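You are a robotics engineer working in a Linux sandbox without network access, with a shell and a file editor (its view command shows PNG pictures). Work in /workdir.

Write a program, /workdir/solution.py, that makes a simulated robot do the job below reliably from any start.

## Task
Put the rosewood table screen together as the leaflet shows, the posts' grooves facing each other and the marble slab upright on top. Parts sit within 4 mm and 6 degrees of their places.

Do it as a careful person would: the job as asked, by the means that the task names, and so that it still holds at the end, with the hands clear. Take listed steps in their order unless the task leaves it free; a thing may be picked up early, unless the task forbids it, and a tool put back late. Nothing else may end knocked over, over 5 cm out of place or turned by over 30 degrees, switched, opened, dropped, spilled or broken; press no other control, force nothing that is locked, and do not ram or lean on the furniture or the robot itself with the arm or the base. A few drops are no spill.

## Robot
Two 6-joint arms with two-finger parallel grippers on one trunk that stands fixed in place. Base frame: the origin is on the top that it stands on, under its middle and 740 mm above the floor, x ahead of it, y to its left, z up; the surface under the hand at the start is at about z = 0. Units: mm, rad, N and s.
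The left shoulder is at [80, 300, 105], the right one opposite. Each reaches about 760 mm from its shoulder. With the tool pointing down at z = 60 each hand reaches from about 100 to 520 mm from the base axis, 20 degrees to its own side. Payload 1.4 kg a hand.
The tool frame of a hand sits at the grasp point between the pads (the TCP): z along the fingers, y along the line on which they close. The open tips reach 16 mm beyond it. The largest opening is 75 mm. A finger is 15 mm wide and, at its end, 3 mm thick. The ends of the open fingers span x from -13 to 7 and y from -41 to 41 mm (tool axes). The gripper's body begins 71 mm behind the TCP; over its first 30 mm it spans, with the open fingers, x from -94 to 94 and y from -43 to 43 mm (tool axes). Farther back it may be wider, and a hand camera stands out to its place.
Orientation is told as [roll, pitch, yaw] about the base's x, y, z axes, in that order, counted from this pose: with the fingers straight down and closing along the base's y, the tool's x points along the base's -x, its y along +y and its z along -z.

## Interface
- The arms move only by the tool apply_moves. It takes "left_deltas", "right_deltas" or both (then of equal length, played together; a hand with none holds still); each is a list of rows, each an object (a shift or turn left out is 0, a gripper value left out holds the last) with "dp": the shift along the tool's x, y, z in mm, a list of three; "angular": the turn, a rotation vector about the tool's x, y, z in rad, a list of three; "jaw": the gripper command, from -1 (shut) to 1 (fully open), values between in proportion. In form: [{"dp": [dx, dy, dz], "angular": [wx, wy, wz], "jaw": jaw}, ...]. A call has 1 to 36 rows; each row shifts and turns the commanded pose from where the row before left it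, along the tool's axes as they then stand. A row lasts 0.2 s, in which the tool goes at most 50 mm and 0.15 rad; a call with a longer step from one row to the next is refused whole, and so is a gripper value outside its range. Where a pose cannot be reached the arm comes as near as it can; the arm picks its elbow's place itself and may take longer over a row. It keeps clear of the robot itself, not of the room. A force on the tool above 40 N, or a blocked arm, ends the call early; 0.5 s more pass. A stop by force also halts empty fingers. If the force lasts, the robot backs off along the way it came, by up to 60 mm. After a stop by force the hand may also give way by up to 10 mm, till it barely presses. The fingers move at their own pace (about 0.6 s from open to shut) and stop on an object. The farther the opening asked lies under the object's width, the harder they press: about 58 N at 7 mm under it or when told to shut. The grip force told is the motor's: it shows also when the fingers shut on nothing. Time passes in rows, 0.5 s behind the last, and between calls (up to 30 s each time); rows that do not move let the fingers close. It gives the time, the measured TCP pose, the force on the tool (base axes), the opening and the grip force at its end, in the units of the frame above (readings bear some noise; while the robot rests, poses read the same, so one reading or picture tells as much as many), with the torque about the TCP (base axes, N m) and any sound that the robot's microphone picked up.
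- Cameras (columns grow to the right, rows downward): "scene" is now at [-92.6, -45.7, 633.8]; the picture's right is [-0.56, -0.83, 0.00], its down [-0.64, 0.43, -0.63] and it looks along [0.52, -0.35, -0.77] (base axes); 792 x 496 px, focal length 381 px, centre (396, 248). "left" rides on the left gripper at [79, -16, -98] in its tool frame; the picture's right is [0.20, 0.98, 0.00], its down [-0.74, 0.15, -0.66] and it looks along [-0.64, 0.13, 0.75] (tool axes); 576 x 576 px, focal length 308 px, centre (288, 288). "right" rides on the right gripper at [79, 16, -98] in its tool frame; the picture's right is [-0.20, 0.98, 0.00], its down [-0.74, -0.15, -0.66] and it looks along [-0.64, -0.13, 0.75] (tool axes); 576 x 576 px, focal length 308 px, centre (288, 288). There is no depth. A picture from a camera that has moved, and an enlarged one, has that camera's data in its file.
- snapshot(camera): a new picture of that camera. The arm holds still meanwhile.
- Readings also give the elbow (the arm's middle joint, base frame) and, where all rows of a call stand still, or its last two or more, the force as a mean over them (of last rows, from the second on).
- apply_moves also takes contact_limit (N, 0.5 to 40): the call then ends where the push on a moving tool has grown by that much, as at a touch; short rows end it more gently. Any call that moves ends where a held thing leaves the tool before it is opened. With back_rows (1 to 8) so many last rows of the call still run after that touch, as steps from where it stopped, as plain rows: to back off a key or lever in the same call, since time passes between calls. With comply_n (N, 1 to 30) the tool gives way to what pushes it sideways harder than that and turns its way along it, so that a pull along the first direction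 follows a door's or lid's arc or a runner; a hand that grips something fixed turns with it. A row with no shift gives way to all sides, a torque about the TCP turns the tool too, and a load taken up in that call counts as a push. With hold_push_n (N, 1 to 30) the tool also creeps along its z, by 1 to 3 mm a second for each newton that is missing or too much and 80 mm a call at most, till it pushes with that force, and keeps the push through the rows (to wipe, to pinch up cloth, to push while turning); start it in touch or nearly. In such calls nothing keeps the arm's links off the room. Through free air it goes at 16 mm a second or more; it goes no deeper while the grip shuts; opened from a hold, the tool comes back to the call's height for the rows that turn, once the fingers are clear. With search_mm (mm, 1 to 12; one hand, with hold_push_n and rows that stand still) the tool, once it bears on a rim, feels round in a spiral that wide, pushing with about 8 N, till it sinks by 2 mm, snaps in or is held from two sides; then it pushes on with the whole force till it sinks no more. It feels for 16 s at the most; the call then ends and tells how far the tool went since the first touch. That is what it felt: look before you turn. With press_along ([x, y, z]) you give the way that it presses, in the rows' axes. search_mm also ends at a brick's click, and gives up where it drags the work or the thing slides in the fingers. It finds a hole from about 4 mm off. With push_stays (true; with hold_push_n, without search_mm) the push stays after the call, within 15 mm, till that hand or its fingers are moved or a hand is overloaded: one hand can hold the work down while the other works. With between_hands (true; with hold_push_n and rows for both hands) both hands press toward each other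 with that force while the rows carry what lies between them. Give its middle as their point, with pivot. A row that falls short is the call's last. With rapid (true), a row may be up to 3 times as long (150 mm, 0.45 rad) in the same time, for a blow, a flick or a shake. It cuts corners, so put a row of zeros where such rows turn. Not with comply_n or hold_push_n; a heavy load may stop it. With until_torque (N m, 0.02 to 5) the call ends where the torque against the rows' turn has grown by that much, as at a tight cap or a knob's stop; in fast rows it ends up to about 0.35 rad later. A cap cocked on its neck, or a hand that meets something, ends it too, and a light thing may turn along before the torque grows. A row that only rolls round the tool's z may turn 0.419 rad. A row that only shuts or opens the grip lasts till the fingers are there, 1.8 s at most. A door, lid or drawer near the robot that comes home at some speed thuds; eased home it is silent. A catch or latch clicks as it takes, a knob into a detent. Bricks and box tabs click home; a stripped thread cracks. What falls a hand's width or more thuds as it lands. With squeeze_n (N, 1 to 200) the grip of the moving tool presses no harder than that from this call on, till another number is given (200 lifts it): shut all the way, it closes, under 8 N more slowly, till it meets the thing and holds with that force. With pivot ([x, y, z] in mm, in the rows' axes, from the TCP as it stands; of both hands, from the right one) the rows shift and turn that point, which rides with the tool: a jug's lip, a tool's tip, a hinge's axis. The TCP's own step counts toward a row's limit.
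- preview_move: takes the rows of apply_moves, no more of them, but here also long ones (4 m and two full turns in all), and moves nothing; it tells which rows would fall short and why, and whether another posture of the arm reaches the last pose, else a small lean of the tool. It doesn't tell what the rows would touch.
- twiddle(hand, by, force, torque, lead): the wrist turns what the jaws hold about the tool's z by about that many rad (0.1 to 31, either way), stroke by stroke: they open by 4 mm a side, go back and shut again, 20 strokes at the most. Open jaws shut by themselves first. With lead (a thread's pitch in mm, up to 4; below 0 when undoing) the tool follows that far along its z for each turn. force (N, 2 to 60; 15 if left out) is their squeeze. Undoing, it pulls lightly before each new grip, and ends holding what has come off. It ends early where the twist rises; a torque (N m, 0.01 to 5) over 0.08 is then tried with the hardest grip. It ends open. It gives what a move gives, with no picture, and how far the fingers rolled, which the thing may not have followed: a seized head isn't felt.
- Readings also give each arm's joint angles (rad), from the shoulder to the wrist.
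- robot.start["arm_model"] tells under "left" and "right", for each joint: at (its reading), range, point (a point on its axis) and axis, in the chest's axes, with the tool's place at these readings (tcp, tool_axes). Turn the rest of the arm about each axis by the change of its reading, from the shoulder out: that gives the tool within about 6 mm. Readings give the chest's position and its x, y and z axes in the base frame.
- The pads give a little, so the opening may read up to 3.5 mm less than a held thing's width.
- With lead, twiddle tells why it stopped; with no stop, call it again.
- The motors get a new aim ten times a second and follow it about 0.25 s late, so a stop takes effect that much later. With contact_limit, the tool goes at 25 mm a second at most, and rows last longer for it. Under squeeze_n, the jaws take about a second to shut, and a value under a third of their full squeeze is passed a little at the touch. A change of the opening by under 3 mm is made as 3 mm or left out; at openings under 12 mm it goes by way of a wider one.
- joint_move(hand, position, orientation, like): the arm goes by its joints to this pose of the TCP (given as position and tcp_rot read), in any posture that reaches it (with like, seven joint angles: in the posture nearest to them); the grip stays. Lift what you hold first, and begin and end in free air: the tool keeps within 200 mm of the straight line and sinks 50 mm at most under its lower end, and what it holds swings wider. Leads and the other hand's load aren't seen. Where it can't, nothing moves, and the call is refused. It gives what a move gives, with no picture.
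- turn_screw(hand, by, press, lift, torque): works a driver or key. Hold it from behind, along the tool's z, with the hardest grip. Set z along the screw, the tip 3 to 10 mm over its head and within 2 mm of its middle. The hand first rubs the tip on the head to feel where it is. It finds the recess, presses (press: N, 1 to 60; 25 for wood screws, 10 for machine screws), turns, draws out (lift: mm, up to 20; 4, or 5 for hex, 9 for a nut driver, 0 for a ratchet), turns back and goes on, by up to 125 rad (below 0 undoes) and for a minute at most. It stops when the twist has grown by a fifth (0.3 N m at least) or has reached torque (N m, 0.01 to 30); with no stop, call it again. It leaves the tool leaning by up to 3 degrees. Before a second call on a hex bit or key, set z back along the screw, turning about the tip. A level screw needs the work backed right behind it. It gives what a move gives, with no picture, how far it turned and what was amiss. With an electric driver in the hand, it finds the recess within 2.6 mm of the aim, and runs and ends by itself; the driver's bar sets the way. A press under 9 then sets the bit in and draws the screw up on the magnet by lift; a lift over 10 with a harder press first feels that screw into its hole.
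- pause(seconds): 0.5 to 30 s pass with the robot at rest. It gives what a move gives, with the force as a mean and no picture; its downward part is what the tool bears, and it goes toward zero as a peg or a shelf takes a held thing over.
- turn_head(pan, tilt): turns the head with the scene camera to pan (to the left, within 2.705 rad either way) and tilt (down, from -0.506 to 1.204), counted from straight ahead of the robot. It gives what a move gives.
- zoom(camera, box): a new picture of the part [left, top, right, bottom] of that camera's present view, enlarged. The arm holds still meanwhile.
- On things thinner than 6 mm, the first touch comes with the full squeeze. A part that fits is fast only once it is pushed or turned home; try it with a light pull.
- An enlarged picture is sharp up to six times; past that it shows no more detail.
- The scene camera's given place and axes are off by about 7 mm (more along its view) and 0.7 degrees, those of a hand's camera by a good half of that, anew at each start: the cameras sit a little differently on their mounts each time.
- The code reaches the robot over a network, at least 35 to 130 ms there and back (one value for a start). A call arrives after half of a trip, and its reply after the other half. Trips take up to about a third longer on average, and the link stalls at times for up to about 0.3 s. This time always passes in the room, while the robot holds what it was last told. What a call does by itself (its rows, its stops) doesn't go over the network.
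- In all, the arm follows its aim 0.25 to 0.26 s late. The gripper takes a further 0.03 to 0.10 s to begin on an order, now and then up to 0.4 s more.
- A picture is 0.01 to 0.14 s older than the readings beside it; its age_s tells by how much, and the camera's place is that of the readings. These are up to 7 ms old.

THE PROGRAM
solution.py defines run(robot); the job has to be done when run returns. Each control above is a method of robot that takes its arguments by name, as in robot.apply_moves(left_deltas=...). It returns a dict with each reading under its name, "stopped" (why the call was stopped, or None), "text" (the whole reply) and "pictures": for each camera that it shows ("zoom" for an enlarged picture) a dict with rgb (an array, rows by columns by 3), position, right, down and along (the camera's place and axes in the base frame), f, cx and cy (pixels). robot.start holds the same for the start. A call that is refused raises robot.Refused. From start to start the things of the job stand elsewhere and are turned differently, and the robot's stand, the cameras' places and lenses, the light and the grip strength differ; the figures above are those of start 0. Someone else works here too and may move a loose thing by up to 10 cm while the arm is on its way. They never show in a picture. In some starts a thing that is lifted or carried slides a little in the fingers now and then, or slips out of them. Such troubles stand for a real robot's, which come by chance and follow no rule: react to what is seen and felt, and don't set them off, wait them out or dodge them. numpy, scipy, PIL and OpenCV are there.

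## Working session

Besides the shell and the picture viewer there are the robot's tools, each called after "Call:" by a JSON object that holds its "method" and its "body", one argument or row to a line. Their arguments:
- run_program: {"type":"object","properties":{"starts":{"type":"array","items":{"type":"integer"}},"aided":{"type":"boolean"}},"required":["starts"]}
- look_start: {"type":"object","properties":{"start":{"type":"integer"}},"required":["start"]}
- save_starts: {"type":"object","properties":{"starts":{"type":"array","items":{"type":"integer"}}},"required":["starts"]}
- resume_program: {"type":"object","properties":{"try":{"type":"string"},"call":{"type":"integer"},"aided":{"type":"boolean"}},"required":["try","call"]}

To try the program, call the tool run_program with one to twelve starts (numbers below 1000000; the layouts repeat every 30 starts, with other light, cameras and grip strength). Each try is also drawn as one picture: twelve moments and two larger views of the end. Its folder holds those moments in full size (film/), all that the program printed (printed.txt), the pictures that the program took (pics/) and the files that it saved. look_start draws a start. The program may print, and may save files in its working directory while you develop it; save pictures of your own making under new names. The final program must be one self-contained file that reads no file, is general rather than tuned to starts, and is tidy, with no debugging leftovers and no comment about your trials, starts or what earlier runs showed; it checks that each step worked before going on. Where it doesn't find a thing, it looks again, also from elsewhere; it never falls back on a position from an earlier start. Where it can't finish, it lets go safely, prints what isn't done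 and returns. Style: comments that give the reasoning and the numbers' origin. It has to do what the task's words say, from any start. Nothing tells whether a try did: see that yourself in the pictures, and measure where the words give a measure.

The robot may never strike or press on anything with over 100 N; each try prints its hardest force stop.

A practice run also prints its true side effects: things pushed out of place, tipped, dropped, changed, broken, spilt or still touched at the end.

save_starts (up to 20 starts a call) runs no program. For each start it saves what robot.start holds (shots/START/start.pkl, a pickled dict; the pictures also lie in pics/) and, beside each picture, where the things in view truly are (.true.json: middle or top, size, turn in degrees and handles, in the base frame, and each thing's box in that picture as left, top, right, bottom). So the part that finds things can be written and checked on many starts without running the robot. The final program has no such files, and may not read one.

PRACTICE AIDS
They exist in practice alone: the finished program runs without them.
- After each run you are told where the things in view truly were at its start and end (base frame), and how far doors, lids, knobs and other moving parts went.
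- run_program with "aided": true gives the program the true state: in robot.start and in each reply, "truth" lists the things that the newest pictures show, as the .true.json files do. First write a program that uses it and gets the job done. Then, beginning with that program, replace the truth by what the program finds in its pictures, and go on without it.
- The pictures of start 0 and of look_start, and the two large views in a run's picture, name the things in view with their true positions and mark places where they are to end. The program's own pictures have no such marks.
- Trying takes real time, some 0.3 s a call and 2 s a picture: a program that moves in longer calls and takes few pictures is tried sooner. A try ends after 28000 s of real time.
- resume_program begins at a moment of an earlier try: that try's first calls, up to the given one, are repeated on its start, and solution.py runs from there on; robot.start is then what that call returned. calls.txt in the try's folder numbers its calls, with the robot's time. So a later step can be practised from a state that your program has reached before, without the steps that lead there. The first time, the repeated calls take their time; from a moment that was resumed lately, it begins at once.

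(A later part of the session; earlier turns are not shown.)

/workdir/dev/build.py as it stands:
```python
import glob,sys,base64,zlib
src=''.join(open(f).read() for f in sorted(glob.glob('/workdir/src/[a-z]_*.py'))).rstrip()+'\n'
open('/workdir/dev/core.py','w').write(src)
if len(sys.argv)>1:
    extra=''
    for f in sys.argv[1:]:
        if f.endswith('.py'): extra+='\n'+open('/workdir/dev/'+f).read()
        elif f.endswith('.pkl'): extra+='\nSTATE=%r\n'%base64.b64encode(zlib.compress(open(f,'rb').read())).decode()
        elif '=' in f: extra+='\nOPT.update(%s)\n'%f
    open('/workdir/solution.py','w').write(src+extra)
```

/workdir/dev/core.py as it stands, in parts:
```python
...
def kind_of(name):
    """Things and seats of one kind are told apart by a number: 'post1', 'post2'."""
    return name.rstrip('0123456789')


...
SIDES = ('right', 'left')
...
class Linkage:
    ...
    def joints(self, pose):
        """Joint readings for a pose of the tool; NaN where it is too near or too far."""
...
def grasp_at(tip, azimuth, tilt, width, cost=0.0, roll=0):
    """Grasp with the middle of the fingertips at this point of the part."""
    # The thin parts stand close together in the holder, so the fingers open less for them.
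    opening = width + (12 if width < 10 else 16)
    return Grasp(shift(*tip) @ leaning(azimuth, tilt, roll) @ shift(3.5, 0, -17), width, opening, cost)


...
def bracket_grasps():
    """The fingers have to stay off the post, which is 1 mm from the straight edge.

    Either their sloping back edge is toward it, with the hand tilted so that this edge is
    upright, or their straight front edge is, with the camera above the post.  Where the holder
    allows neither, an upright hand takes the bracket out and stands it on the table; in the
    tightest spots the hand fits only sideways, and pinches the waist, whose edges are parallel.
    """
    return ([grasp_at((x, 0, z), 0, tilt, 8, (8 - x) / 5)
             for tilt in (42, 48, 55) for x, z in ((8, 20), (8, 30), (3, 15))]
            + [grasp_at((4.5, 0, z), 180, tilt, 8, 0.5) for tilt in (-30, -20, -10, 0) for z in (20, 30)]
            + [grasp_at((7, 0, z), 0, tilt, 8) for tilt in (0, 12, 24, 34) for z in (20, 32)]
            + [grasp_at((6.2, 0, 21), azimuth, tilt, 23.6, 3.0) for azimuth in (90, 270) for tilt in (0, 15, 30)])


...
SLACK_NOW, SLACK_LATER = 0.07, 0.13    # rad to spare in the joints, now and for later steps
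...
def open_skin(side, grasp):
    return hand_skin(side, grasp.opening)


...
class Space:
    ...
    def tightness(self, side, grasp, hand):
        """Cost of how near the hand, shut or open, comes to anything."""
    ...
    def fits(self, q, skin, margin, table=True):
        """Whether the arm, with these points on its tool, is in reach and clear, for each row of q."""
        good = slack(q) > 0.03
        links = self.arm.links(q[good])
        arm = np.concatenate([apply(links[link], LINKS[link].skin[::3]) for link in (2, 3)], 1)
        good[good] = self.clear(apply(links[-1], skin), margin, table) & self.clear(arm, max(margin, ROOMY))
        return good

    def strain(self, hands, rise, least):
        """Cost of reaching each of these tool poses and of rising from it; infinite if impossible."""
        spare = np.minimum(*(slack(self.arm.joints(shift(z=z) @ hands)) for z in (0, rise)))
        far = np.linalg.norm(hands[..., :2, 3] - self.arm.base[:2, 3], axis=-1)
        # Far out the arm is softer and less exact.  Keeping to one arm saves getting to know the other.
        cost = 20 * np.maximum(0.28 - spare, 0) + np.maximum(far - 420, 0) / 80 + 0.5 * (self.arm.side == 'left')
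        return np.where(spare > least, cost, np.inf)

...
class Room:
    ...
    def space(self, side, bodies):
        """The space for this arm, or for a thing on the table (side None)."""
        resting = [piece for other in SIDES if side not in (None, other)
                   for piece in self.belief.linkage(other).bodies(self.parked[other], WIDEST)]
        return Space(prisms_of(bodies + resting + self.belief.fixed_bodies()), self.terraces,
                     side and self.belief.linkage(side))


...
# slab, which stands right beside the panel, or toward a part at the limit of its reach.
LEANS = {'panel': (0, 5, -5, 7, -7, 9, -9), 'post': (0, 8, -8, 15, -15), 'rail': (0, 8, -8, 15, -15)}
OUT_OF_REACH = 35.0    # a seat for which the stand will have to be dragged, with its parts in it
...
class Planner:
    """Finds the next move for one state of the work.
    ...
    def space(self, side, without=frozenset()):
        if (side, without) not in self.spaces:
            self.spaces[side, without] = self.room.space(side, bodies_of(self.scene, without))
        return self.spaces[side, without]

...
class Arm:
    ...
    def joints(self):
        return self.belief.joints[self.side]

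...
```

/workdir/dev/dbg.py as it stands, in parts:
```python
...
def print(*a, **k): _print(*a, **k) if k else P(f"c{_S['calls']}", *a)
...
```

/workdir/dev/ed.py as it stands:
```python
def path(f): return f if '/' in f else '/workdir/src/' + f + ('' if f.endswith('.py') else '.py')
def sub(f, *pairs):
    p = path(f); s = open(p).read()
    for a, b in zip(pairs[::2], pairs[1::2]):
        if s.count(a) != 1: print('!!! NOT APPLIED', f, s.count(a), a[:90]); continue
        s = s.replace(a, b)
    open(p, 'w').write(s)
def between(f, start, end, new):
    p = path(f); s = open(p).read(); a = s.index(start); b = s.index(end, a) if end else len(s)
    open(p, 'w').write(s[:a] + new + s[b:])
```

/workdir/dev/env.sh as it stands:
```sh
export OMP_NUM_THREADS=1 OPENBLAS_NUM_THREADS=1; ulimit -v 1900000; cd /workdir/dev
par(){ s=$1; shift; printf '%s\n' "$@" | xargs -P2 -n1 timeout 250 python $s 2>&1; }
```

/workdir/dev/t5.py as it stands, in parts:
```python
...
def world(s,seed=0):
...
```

```bash
cd /workdir/dev; . ./env.sh; cat > e1.py <<'E'
from ed import *
sub('g_plan',"LEANS = {'panel': (0, 5, -5, 7, -7, 9, -9), 'post': (0, 8, -8, 15, -15), 'rail': (0, 8, -8, 15, -15)}","LEANS = {'panel': (0, 5, -5, 7, -7, 9, -9)}")
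sub('f_grasps','''            + [grasp_at((6.2, 0, 21), azimuth, tilt, 23.6, 3.0) for azimuth in (90, 270) for tilt in (0, 15, 30)])''',
'''            + [grasp_at((10, 0, 42), 0, tilt, 8, 1.0) for tilt in (-10, 0, 6, 12, 18, 24, 34, 44)]
            + [grasp_at((6, 0, 42), 180, tilt, 8, 1.0) for tilt in (-50, -40, -30, -20, -10, 0, 10)])''')
E
python e1.py; python build.py; time (seq 0 29 | xargs -P2 -n1 timeout 250 python t5.py 2>&1 | sort -n | cut -c1-260)
```

```text
0 20s 517MB 14 S:r>(320,-300,-30)t0 p1:rt63 p2:r>(349,-514,43)t0 p2:rt55 p2:rt48 b1:rt55 b2:rt55 b3:r>(130,-70,150)t24 b3:rt0 b4:r>(130,-70,150)t24 b4:rt0 panel:rt22d8 rail:rt30 slab:rt58
1 21s 478MB 13 S:r>(320,-220,-15)t0 p2:rt55 p1:rt63 p1:rt48 b1:rt55 b2:rt55 b3:r>(130,-40,150)t24 b3:rt0 b4:r>(130,-40,150)t12 b4:rt0 panel:rt22d8 rail:rt30 slab:rt58
2 29s 422MB 11 S:r>(300,-180,180)t0 p2:rt55 p1:r>(205,-319,74)t18 p1:rt55 p1:rt48 b3:rt10 b4:rt10 S:r>(280,-200,180)t44 b2:r>(190,-100,-15)t12 b2:rt0 STUCK10
3 25s 447MB 13 S:r>(260,0,-90)t0 p1:rt63 p2:rt63 p2:rt48 b1:lt55 b2:lt48 b3:l>(160,50,-30)t42 b3:rt0 b4:l>(220,230,-90)t42 b4:lt0 panel:lt30d16 rail:rt30 slab:rt82
4 31s 541MB 16 S:r>(320,-380,-165)t0 p1:r>(213,-513,8)t18 p1:rt63 p1:rt48 p2:r>(323,-519,36)t0 p2:rt55 p2:rt48 b1:rt55 b2:rt55 b3:r>(220,-70,135)t42 b3:rt0 b4:r>(190,-10,-15)t42 b4:rt0 panel:rt22d8 rail:rt30 slab:rt58
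5 26s 488MB 13 S:r>(240,-100,-165)t0 p2:rt63 p2:rt48 p1:r>(336,-353,61)t18 p1:rt55 p1:rt48 b1:rt55 b2:rt55 b3:lt55 b4:lt55 panel:rt22d8 rail:rt30 slab:rt58
6 24s 499MB 14 S:r>(320,-360,-45)t0 p2:rt72 p2:rt48 p1:r>(166,-420,48)t18 p1:rt63 p1:rt48 b1:rt55 b2:rt55 b3:r>(250,-70,-30)t42 b3:rt0 b4:r>(250,-10,135)t42 b4:rt0 panel:rt22d8 STUCK13
7 24s 471MB 14 S:r>(360,-240,-15)t0 p2:rt55 p1:r>(195,-393,-85)t18 p1:rt55 p1:rt48 b1:rt55 b3:rt10 b2:r>(160,-130,135)t24 b2:rt0 b4:r>(160,-130,-15)t12 b4:rt0 panel:rt22d8 rail:rt30 slab:rt58
8 21s 477MB 13 S:r>(300,-220,-15)t0 p1:rt63 p1:rt48 p2:r>(393,-382,64)t0 p2:rt55 p2:rt48 b1:rt55 b2:rt55 b3:lt55 b4:lt55 panel:rt22d8 rail:rt30 slab:rt58
9 19s 452MB 13 S:r>(320,-160,0)t0 p2:rt63 p2:rt48 p1:r>(196,-317,84)t18 p1:rt63 p1:rt48 b1:rt30 b2:rt30 b3:lt55 b4:lt48 panel:rt22d8 rail:rt22 slab:rt58
10 25s 476MB 18 S:r>(240,-40,-90)t20 p2:rt63 p2:rt48 p1:r>(170,-230,112)t20 p1:rt63 p1:rt48 b1:l>(340,-10,15)t24 b1:rt55 b2:l>(340,-10,15)t24 b2:lt55 b3:l>(130,50,-60)t18 b3:rt0 b4:l>(400,200,-90)t18 b4:lt0 panel:lt22d4 rail:rt30 S:r>(240,-40,-105)t44 slab:rt5
11 24s 410MB 13 S:r>(240,0,90)t0 p1:rt63 p2:rt63 p2:rt48 b1:lt55 b2:lt55 b3:l>(130,50,-45)t42 b3:rt0 b4:l>(190,170,30)t24 b4:lt0 panel:lt30d16 rail:rt30 slab:rt82
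12 28s 474MB 13 S:r>(200,-500,-90)t0 p1:r>(241,-363,-100)t18 p1:rt55 p2:r>(292,-510,-110)t0 p2:rt55 p2:rt48 b1:rt10 b2:rt10 b3:rt10 b4:rt10 panel:rt22d8 rail:rt22 slab:rt58
13 26s 466MB 12 S:r>(300,-240,-135)t0 p1:r>(202,-348,77)t27 p1:rt55 p2:rt63 p2:rt48 b1:rt10 b2:rt20 b3:rt10 b4:rt10 panel:rt22d8 rail:rt30 slab:rt58
14 32s 473MB 16 rail:r>(370,-250,-45)t0 S:r>(320,-140,0)t0 p2:rt55 p1:r>(212,-418,13)t18 p1:rt63 p1:rt48 b1:rt55 b2:r>(130,-10,90)t24 b2:rt55 b3:r>(130,-100,150)t24 b3:rt0 b4:r>(100,50,165)t34 b4:rt0 panel:rt22d8 rail:rt22 slab:rt58
15 37s 455MB 11 rail:r>(340,-70,45)t0 S:r>(320,-160,0)t0 p1:r>(188,-257,92)t27 p1:rt55 p2:rt70 p2:rt48 b1:l>(190,-70,15)t24 b1:rt55 b4:r>(190,-70,-15)t12 b4:rt20 STUCK10
16 22s 507MB 11 S:r>(300,-200,165)t0 p2:rt63 p1:rt63 p1:rt48 b1:rt55 b2:rt55 b3:lt55 b4:lt55 panel:rt22d8 rail:rt30 slab:lt82
17 28s 468MB 13 rail:r>(430,-520,15)t15 S:r>(340,-400,-60)t0 p1:rt63 p1:rt48 p2:r>(276,-413,61)t20 p2:rt63 p2:rt48 b1:rt55 b2:r>(190,-190,0)t24 b2:rt55 b3:r>(190,-190,120)t24 b3:rt0 STUCK12
18 26s 478MB 11 S:r>(300,-360,0)t0 p2:rt63 S:r>(320,-360,15)t35 p1:r>(374,-509,50)t0 p1:rt55 p1:rt48 b4:rt10 b1:rt10 b2:r>(310,-160,105)t12 b2:rt0 STUCK10
19 20s 485MB 13 S:r>(260,-420,0)t0 p1:r>(254,-322,-51)t18 p1:rt55 p2:r>(188,-236,-59)t20 p2:rt55 p2:rt48 b1:rt30 b2:rt20 b3:rt10 b4:rt10 panel:rt22d8 rail:rt15 slab:rt58
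20 22s 494MB 13 S:r>(320,-220,-15)t0 p2:rt63 p2:rt48 p1:r>(173,-348,76)t18 p1:rt63 p1:rt48 b1:rt55 b2:rt55 b3:lt55 b4:rt10 panel:rt22d8 rail:rt30 slab:rt58
21 23s 451MB 15 S:r>(260,-180,180)t0 p2:rt55 p1:r>(156,-412,-129)t18 p1:rt55 p1:rt48 b1:rt10 b2:rt20 b3:l>(130,20,-75)t24 b3:rt0 b4:l>(130,80,-15)t24 b4:rt0 panel:rt22d8 S:l>(240,-160,-165)t44 rail:rt30 slab:rt58
22 25s 499MB 14 S:r>(320,-440,180)t0 p1:r>(213,-549,1)t0 p1:rt55 p2:r>(327,-524,29)t0 p2:rt55 p2:rt48 b1:rt55 b2:rt55 b4:rt10 b3:r>(130,-40,150)t24 b3:rt0 panel:rt22d8 rail:rt30 slab:rt58
23 21s 471MB 13 S:r>(320,-200,-15)t0 p2:rt55 p1:r>(152,-408,-135)t18 p1:rt55 p1:rt48 b1:rt30 b2:rt30 b3:lt55 b4:l>(220,50,-15)t42 b4:rt0 panel:rt22d8 rail:rt30 slab:rt58
24 19s 461MB 14 S:r>(280,-160,180)t0 p2:rt63 p2:rt48 p1:r>(151,-376,-137)t18 p1:rt63 p1:rt48 b1:rt55 b2:rt55 b3:lt55 b4:r>(190,20,-15)t42 b4:rt0 panel:rt22d8 rail:rt30 slab:rt58
25 21s 455MB 13 S:r>(220,-100,15)t0 p1:r>(278,-453,-92)t0 p1:rt55 p2:r>(223,-347,87)t18 p2:rt63 p2:rt48 b1:rt55 b2:rt55 b3:lt55 b4:lt55 panel:rt22d8 rail:rt30 slab:rt58
26 21s 424MB 15 S:r>(240,-80,-105)t0 p2:rt55 p1:r>(183,-257,97)t20 p1:rt55 p1:rt48 b1:rt20 b2:l>(130,50,-30)t24 b2:rt0 b3:l>(100,110,-120)t18 b3:lt30 b4:l>(130,50,-30)t18 b4:rt0 panel:rt22d8 rail:rt30 slab:rt58
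27 30s 475MB 14 S:r>(240,60,165)t20 p1:l>(120,165,-139)t20 p1:lt55 p2:l>(193,237,-87)t20 p2:lt55 p2:lt48 b1:lt55 b2:lt50 b4:lt10 b3:l>(250,170,0)t42 b3:rt55 panel:lt30d16 rail:lt30 slab:lt58
28 21s 475MB 14 S:r>(320,-220,-15)t0 p2:rt63 p2:rt48 p1:r>(178,-320,70)t18 p1:rt63 p1:rt48 b1:rt55 b3:rt20 b4:rt10 b2:r>(130,-40,150)t42 b2:rt0 panel:rt22d8 rail:rt30 slab:rt58
29 18s 477MB 12 p1:r>(167,-317,83)t18 p1:rt55 p2:r>(265,-462,32)t0 p2:rt55 p2:rt48 b1:rt55 b2:rt20 b4:rt10 b3:rt10 panel:rt22d8 rail:rt30 slab:rt58
real	6m19.883s
user	12m4.866s
sys	0m15.044s
```

```bash
cd /workdir/dev; . ./env.sh; cat > t9.py <<'E'
from t5 import *
for s in map(int,sys.argv[1:]):
    P,room=world(s); H=P['holder']
    print('layout',s,'holder',H[:2,3].round(),round(np.degrees(np.arctan2(H[1,0],H[0,0]))))
    for b in range(1,5):
        n=f'bracket{b}';Q={k:v for k,v in P.items() if kind_of(k) in ('holder','panel','slab','leaflet') or k==n}
        pl=Planner(room,Q,{},set(),[]);out=[]
        for side in SIDES:
            sp=pl.space(side,frozenset([n]))
            for az in (0,180):
                ok=[]
                for tilt in range(-80,81,5):
                    best=' '
                    for x,z in ((8,20),(8,32),(10,42),(12,50)):
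                        g=grasp_at((x if az==0 else x-3.5,0,z),az,tilt,8);h=P[n]@g.pose
                        if np.isfinite(sp.strain(h[None],35,SLACK_NOW)[0]):
                            best='.' if best==' ' else best
                            if np.isfinite(sp.tightness(side,g,h)) and sp.fits(sp.arm.joints(h[None]),open_skin(side,g),2)[0]: best=str(z//10); break
                    ok.append(best)
                out.append(f"{side[0]}{az:<3}|{''.join(ok)}|")
        print(b,*out)
E
python t9.py 2 15 17 18 0 4
```

```text
layout 2 holder [182.  43.] -6
1 r0  |        ...................      | r180|   .............5......          | l0  |           ...................   | l180| ...............5...             |
2 r0  |         ..........222......     | r180|    ............5.......         | l0  |          ....................   | l180|...............55..              |
3 r0  |          .........22222....     | r180|    ..........545......          | l0  |          .........22224......   | l180|..............545..              |
4 r0  |             ......22223...      | r180|      .......434.....            | l0  |          .........2222.5....    | l180|..............345.               |
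layout 15 holder [164.  58.] 15
1 r0  |            .....................| r180|...............45                | l0  |      .............2225..        | l180|      ..........5.........       |
2 r0  |            .....................| r180|................5.               | l0  |     ....................        | l180|      ..........5........        |
3 r0  |             ....................| r180|...................              | l0  |     ...................         | l180|     ....................        |
4 r0  |               ....222...........| r180|................5..              | l0  |     ..................          | l180|     ...................         |
layout 17 holder [169. -53.] 24
1 r0  |           ........2222222222345 | r180|....43222222                     | l0  |   ................              | l180|                .............    |
2 r0  |           ........222222.....45.| r180|....42222....                    | l0  |  .................22            | l180|             .345.............   |
3 r0  |           ........2224..........| r180|...............                  | l0  |  .................222           | l180|           .....5.............   |
4 r0  |            .....................| r180|................                 | l0  | ..................25            | l180|          ...................    |
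layout 18 holder [186. -68.] -11
1 r0  |       ............22222..       | r180|   ...........545.....           | l0  |                ...222255........| l180|.............554...              |
2 r0  |       ............5......       | r180|   ............45.....           | l0  |              .....2222..........| l180|...............45..              |
3 r0  |       ....................      | r180|   ............45......          | l0  |             ....................| l180|...............45.               |
4 r0  |        ...........224.....      | r180|    ..........545.......         | l0  |            .....................| l180|..............445                |
layout 0 holder [245. -65.] 14
1 r0  |            .......2222222222345 | r180|  543222                         | l0  |                                 | l180|           ..                    |
2 r0  |            .......2222222222345.| r180|.......222                       | l0  |             ......22222222      | l180|      ....322234.....            |
3 r0  |            .......2222222222....| r180|.........422                     | l0  |           ........222222222     | l180|    ......3222345......          |
4 r0  |             ......22222224......| r180|............2                    | l0  |         ..........2222222..     | l180|   .........22345.......         |
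layout 4 holder [333. -48.] 14
1 r0  |              .....2222222222345 | r180|                                 | l0  |                     ......22... | l180| ........22...                   |
2 r0  |              .....2222222222345.| r180|                                 | l0  |                 ..2222222222345 | l180|..54322222222234..               |
3 r0  |               ....2222222222345.| r180|                                 | l0  |               ....2222222222345.| l180|..543222222222345...             |
4 r0  |               ....2222222222345.| r180|                                 | l0  |             ......2222222222345 | l180|..543222222222345...             |
```

```bash
cd /workdir; ls; wc src/*.py; cat src/b_parts.py src/f_grasps.py
```

```text
dev
pics
runs
shots
solution.py
src
start0
   223   1235   9482 src/a_geometry.py
   119    761   5600 src/b_parts.py
   128    927   6608 src/c_body.py
   185   1150   9474 src/d_belief.py
   321   2377  17879 src/e_vision.py
    85    747   4757 src/f_grasps.py
   538   3795  30952 src/g_plan.py
   164    938   8021 src/h_arm.py
   277   1717  15277 src/i_eyes.py
   453   2507  22306 src/j_job.py
  2493  16154 130356 total
# ---------------------------------------------------------------------------------------------
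# The kit.  All sizes were measured in enlarged pictures of the parts, to about 0.2 mm.
# ---------------------------------------------------------------------------------------------

FOOT_TOP = 27.6        # height of the stand's feet and beam
POST_X = 78.0          # centre mortises, from the middle of the stand
BRACKET_Y = 29.0       # outer mortises, from the middle of a foot
POST_LENGTH = 125.0    # above the shoulder
TENON_X = 73.5         # ends of panel, rail and slab, from their middle
GROOVE_X = 74.0        # floors of the grooves, from the middle of the stand
PANEL_HEIGHT = 38.4
RAIL_HEIGHT = 16.0
SLAB_HEIGHT = 165.0
HOLDER_TOP = 20.8
SLOT_DEPTH = 14.8
LEAFLET_TOP = (135.0, 265.0)    # its upper edge, behind and above the lower one


def stand_shape():
    """x along the beam, origin on the table."""
    width = (64.1, 92.0)
    end = prism([(47.8, 0), (63.3, 0), (63.3, 9), (60.9, 16.7), (47.8, 24)], X, width)
    foot = [box(width, (-47.8, 47.8), (3.9, FOOT_TOP))]
    foot += both([end, box(width, (34.5, 47.8), (0, 3.9))], Y)
    beam = box((-64.1, 64.1), (-8.8, 8.8), (14, FOOT_TOP))
    mortises = [box((-6.25, 6.25), (-6.25, 6.25), (9, FOOT_TOP)) + [POST_X, 0, 0]]
    mortises += both([box((-4.25, 4.25), (-9.25, 9.25), (13, FOOT_TOP)) + [POST_X, BRACKET_Y, 0]], Y)
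    return Shape(both(foot, X) + [beam], 'rosewood', holes=both(mortises, X))


def post_shape():
    """Upright, groove toward +x, origin at the shoulder above the square tenon."""
    length = (0, POST_LENGTH)
    return Shape([box((-9, 4), (-10, 10), length), *both([box((4, 9), (4.5, 10), length)], Y),
                  chamfered(6, 6, (-18, 0), below=(1.5, 2))], 'rosewood')


def bracket_shape():
    """Upright, straight edge toward +x, origin at the shoulder above the tenon."""
    carved = [(-16.5, 0), (-17.5, 7), (-13.5, 14.5), (-5.8, 20.5), (-5.5, 31), (-2, 40), (6, 45),
              (7, 55), (11.5, 62), (17.9, 62.7)]
    slices = [prism([low, high, (18, high[1]), (18, low[1])], Y, (-4, 4))
              for low, high in zip(carved, carved[1:])]
    return Shape(slices + [chamfered(9, 4, (-14, 0), below=(1.3, 2))], 'boxwood')


def panel_shape():
    """x along it, origin under its middle (as for the rail and the slab)."""
    return Shape([chamfered(TENON_X, 4, (0, PANEL_HEIGHT), (1.3, 2.5), (1.3, 2.5))], 'boxwood')


def rail_shape():
    section = [(y * side, z) for side in (-1, 1) for y, z in ((7.8, 0), (9, 1.2), (9, 14.8), (7.8, 16))]
    return Shape([prism(section, X, (-68.2, 68.2)),
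                  chamfered(TENON_X, 4, (0, RAIL_HEIGHT), (1.3, 2), (1.3, 2))], 'rosewood', rounded=[0])


def slab_shape():
    return Shape([box((-67.8, 67.8), (-7, 7), (0, SLAB_HEIGHT)),
                  chamfered(TENON_X, 4, (0, 70), below=(1.3, 2.5))], 'rosewood')


def holder_shape():
    """x from the brackets toward the slab, origin on the table under the panel."""
    return Shape([box((-71.7, 64.6), (-86, 86), (0, HOLDER_TOP))], 'boxwood')


def leaflet_shape():
    """An easel, y away from the reader, origin under the middle of its front edge."""
    ridge = [np.multiply(LEAFLET_TOP, k / 6) for k in range(7)] + [(193, 0)]
    slices = [np.unique(prism([a, b, (b[0], 0), (a[0], 0)], X, (-210, 210)), axis=0)
              for a, b in zip(ridge, ridge[1:])]
    return Shape(slices, 'paper', step=8.0)


SHAPES = {'stand': stand_shape(), 'post': post_shape(), 'bracket': bracket_shape(),
          'panel': panel_shape(), 'rail': rail_shape(), 'slab': slab_shape(),
          'holder': holder_shape(), 'leaflet': leaflet_shape()}


def kind_of(name):
    """Things and seats of one kind are told apart by a number: 'post1', 'post2'."""
    return name.rstrip('0123456789')


def shape_of(name):
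    return SHAPES[kind_of(name)]


# How things rest on the table, with the middle of their footprint over the origin.
RESTS = {'post': [shift(53.5, 0, 9) @ turn(Y, -90 * DEG)], 'bracket': [shift(z=14)],
         **{kind: [np.eye(4)] for kind in ('stand', 'rail', 'holder', 'leaflet')}}

# Where the parts stand in the holder as it is delivered.
SLOTS = {**{f'bracket{n + 1}': shift(-48, y, HOLDER_TOP) for n, y in enumerate((-60, -20, 20, 60))},
         'panel': shift(0, 0, 6) @ turn(Z, 90 * DEG), 'slab': shift(46.4, 0, 6) @ turn(Z, 90 * DEG)}

# Where they belong on the stand: grooves and straight edges face inward.
SEATS = {'post1': shift(POST_X, 0, FOOT_TOP) @ turn(Z, np.pi), 'post2': shift(-POST_X, 0, FOOT_TOP),
         **{f'bracket{n + 1}': shift(x * POST_X, y * BRACKET_Y, FOOT_TOP) @ turn(Z, -y * 90 * DEG)
            for n, (x, y) in enumerate(((1, 1), (-1, 1), (1, -1), (-1, -1)))},
         'panel': shift(z=FOOT_TOP), 'rail': shift(z=FOOT_TOP + PANEL_HEIGHT),
         'slab': shift(z=FOOT_TOP + PANEL_HEIGHT + RAIL_HEIGHT)}
BARS = ('panel', 'rail', 'slab')    # these slide down the posts' grooves
ORDER = ('post', 'bracket', *BARS)

# How far a part travels from the mouth of its mortise or grooves down to its seat.
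TRAVEL = {'post': 18.0, 'bracket': 14.0, 'panel': POST_LENGTH, 'rail': POST_LENGTH - PANEL_HEIGHT,
          'slab': POST_LENGTH - PANEL_HEIGHT - RAIL_HEIGHT}

# In N, from how far the arm sags under them.
WEIGHTS = {'stand': 2.5, 'post': 0.4, 'bracket': 0.1, 'panel': 0.4, 'rail': 0.4, 'slab': 3.0}

# Turns that leave a part as it was.
HALF_TURN = turn(Z, np.pi)
BOTH_WAYS = np.array([np.eye(4), HALF_TURN])
SYMMETRIES = {'post': BOTH_WAYS[:1], 'bracket': BOTH_WAYS[:1], 'panel': BOTH_WAYS, 'rail': BOTH_WAYS, 'slab': BOTH_WAYS}


# ---------------------------------------------------------------------------------------------
# Ways to hold each part
# ---------------------------------------------------------------------------------------------

Grasp = namedtuple('Grasp', 'pose width opening cost')    # the tool's pose in the part's frame
TIP_HALF = 9.5         # half the width of a fingertip
TIP_CLEAR = 3.3        # left between a fingertip and what the part lies on


def grasp_at(tip, azimuth, tilt, width, cost=0.0, roll=0):
    """Grasp with the middle of the fingertips at this point of the part."""
    # The thin parts stand close together in the holder, so the fingers open less for them.
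    opening = width + (12 if width < 10 else 16)
    return Grasp(shift(*tip) @ leaning(azimuth, tilt, roll) @ shift(3.5, 0, -17), width, opening, cost)


def tip_height(floor, tilt):
    return floor + TIP_CLEAR + TIP_HALF * abs(np.sin(tilt * DEG))


def post_grasps():
    grasps = []
    for azimuth in (0, 90, 180, 270):
        half, width = (9, 20) if azimuth % 180 == 0 else (10, 18)
        # From the side: to raise a post that lies (the hand cannot be quite level over the
        # stand, hence the tilts below 90), or only to lay it down elsewhere.
        # The camera sees only up to 80 mm toward the tenon, and the mortise should be in view.
        sides = [(tilt, z, 0, max((z + 26) * np.sin(tilt * DEG) - 58, 0) / 4)
                 for tilt in (48, 55, 63, 72) for z in (34, 44, 55, 70)]
        sides += [(tilt, 55, roll, 1.0) for tilt in (90, 110) for roll in (0, 180)] + [(70, 55, 180, 1.0)]
        for tilt, z, roll, cost in sides:
            # Where no table is in the way, the fingers reach right past the post for a firmer hold.
            for past, extra in [(-tip_height(-half, 90 - tilt), 0.5)] + [(12, 0)] * (tilt < 70 and z < 60):
                tip = turn(Z, azimuth * DEG)[:3, :3] @ [past, 0, z]
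                grasps.append(grasp_at(tip, azimuth, tilt, width, cost + extra, roll))
        # From above: to turn a post that stands.
        for tilt in (12, 24, 36, 48):
            tip = turn(Z, azimuth * DEG)[:3, :3] @ [tilt / 5, 0, POST_LENGTH - 26]
            grasps.append(grasp_at(tip, azimuth, tilt, width, 0.5))
    return grasps


def bracket_grasps():
    """The fingers have to stay off the post, which is 1 mm from the straight edge.

    Either their sloping back edge is toward it, with the hand tilted so that this edge is
    upright, or their straight front edge is, with the camera above the post.  Where the holder
    allows neither, an upright hand takes the bracket out and stands it on the table; in the
    tightest spots the hand fits only sideways, and pinches the waist, whose edges are parallel.
    """
    return ([grasp_at((x, 0, z), 0, tilt, 8, (8 - x) / 5)
             for tilt in (42, 48, 55) for x, z in ((8, 20), (8, 30), (3, 15))]
            + [grasp_at((4.5, 0, z), 180, tilt, 8, 0.5) for tilt in (-30, -20, -10, 0) for z in (20, 30)]
            + [grasp_at((7, 0, z), 0, tilt, 8) for tilt in (0, 12, 24, 34) for z in (20, 32)]
            + [grasp_at((10, 0, 42), 0, tilt, 8, 1.0) for tilt in (-10, 0, 6, 12, 18, 24, 34, 44)]
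            + [grasp_at((6, 0, 42), 180, tilt, 8, 1.0) for tilt in (-50, -40, -30, -20, -10, 0, 10)])


def bar_grasps(floor, width):
    """Panel and rail; held off the middle, the hand fits lower between the posts."""
    return [grasp_at((x, 0, tip_height(floor, tilt)), 0, tilt, width, abs(x) / 30)
            for tilt in (-15, 0, 8, 15, 22, 30, 40) for x in (-48, -36, -24, -12, 0)]


def stand_grasps():
    """By the middle of the beam, which is over its centre of mass."""
    return [grasp_at((0, 0, tip_height(5, tilt)), 0, tilt, 17.6, abs(tilt) / 30) for tilt in (-15, 0, 20, 35)]


def from_both_ends(grasps):
    return grasps + [grasp._replace(pose=HALF_TURN @ grasp.pose) for grasp in grasps]


GRASPS = {'post': post_grasps(), 'bracket': bracket_grasps(),
          'panel': from_both_ends(bar_grasps(HOLDER_TOP - SLOTS['panel'][2, 3], 8)),
          'rail': from_both_ends(bar_grasps(0, 18)),
          # By the top of the frame, over its centre of mass; so high up the hand has to lean.
          'slab': from_both_ends([grasp_at((x, 0, SLAB_HEIGHT - 17), 0, tilt, 14, (12 - x) / 10)
                                  for x, tilt in ((12, 34), (12, 42), (12, 50), (12, 58), (-6, 70), (-10, 82))]),
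          'stand': from_both_ends(stand_grasps())}
# With a post in it the stand is dragged by the end of a foot, or by the beam while there is room.
DRAG_GRASPS = GRASPS['stand'] + from_both_ends([grasp_at((x, -42, tip_height(1, tilt)), 90, tilt, 28, 2.0)
                                                for x in (-POST_X, POST_X) for tilt in (44, 52)])
```

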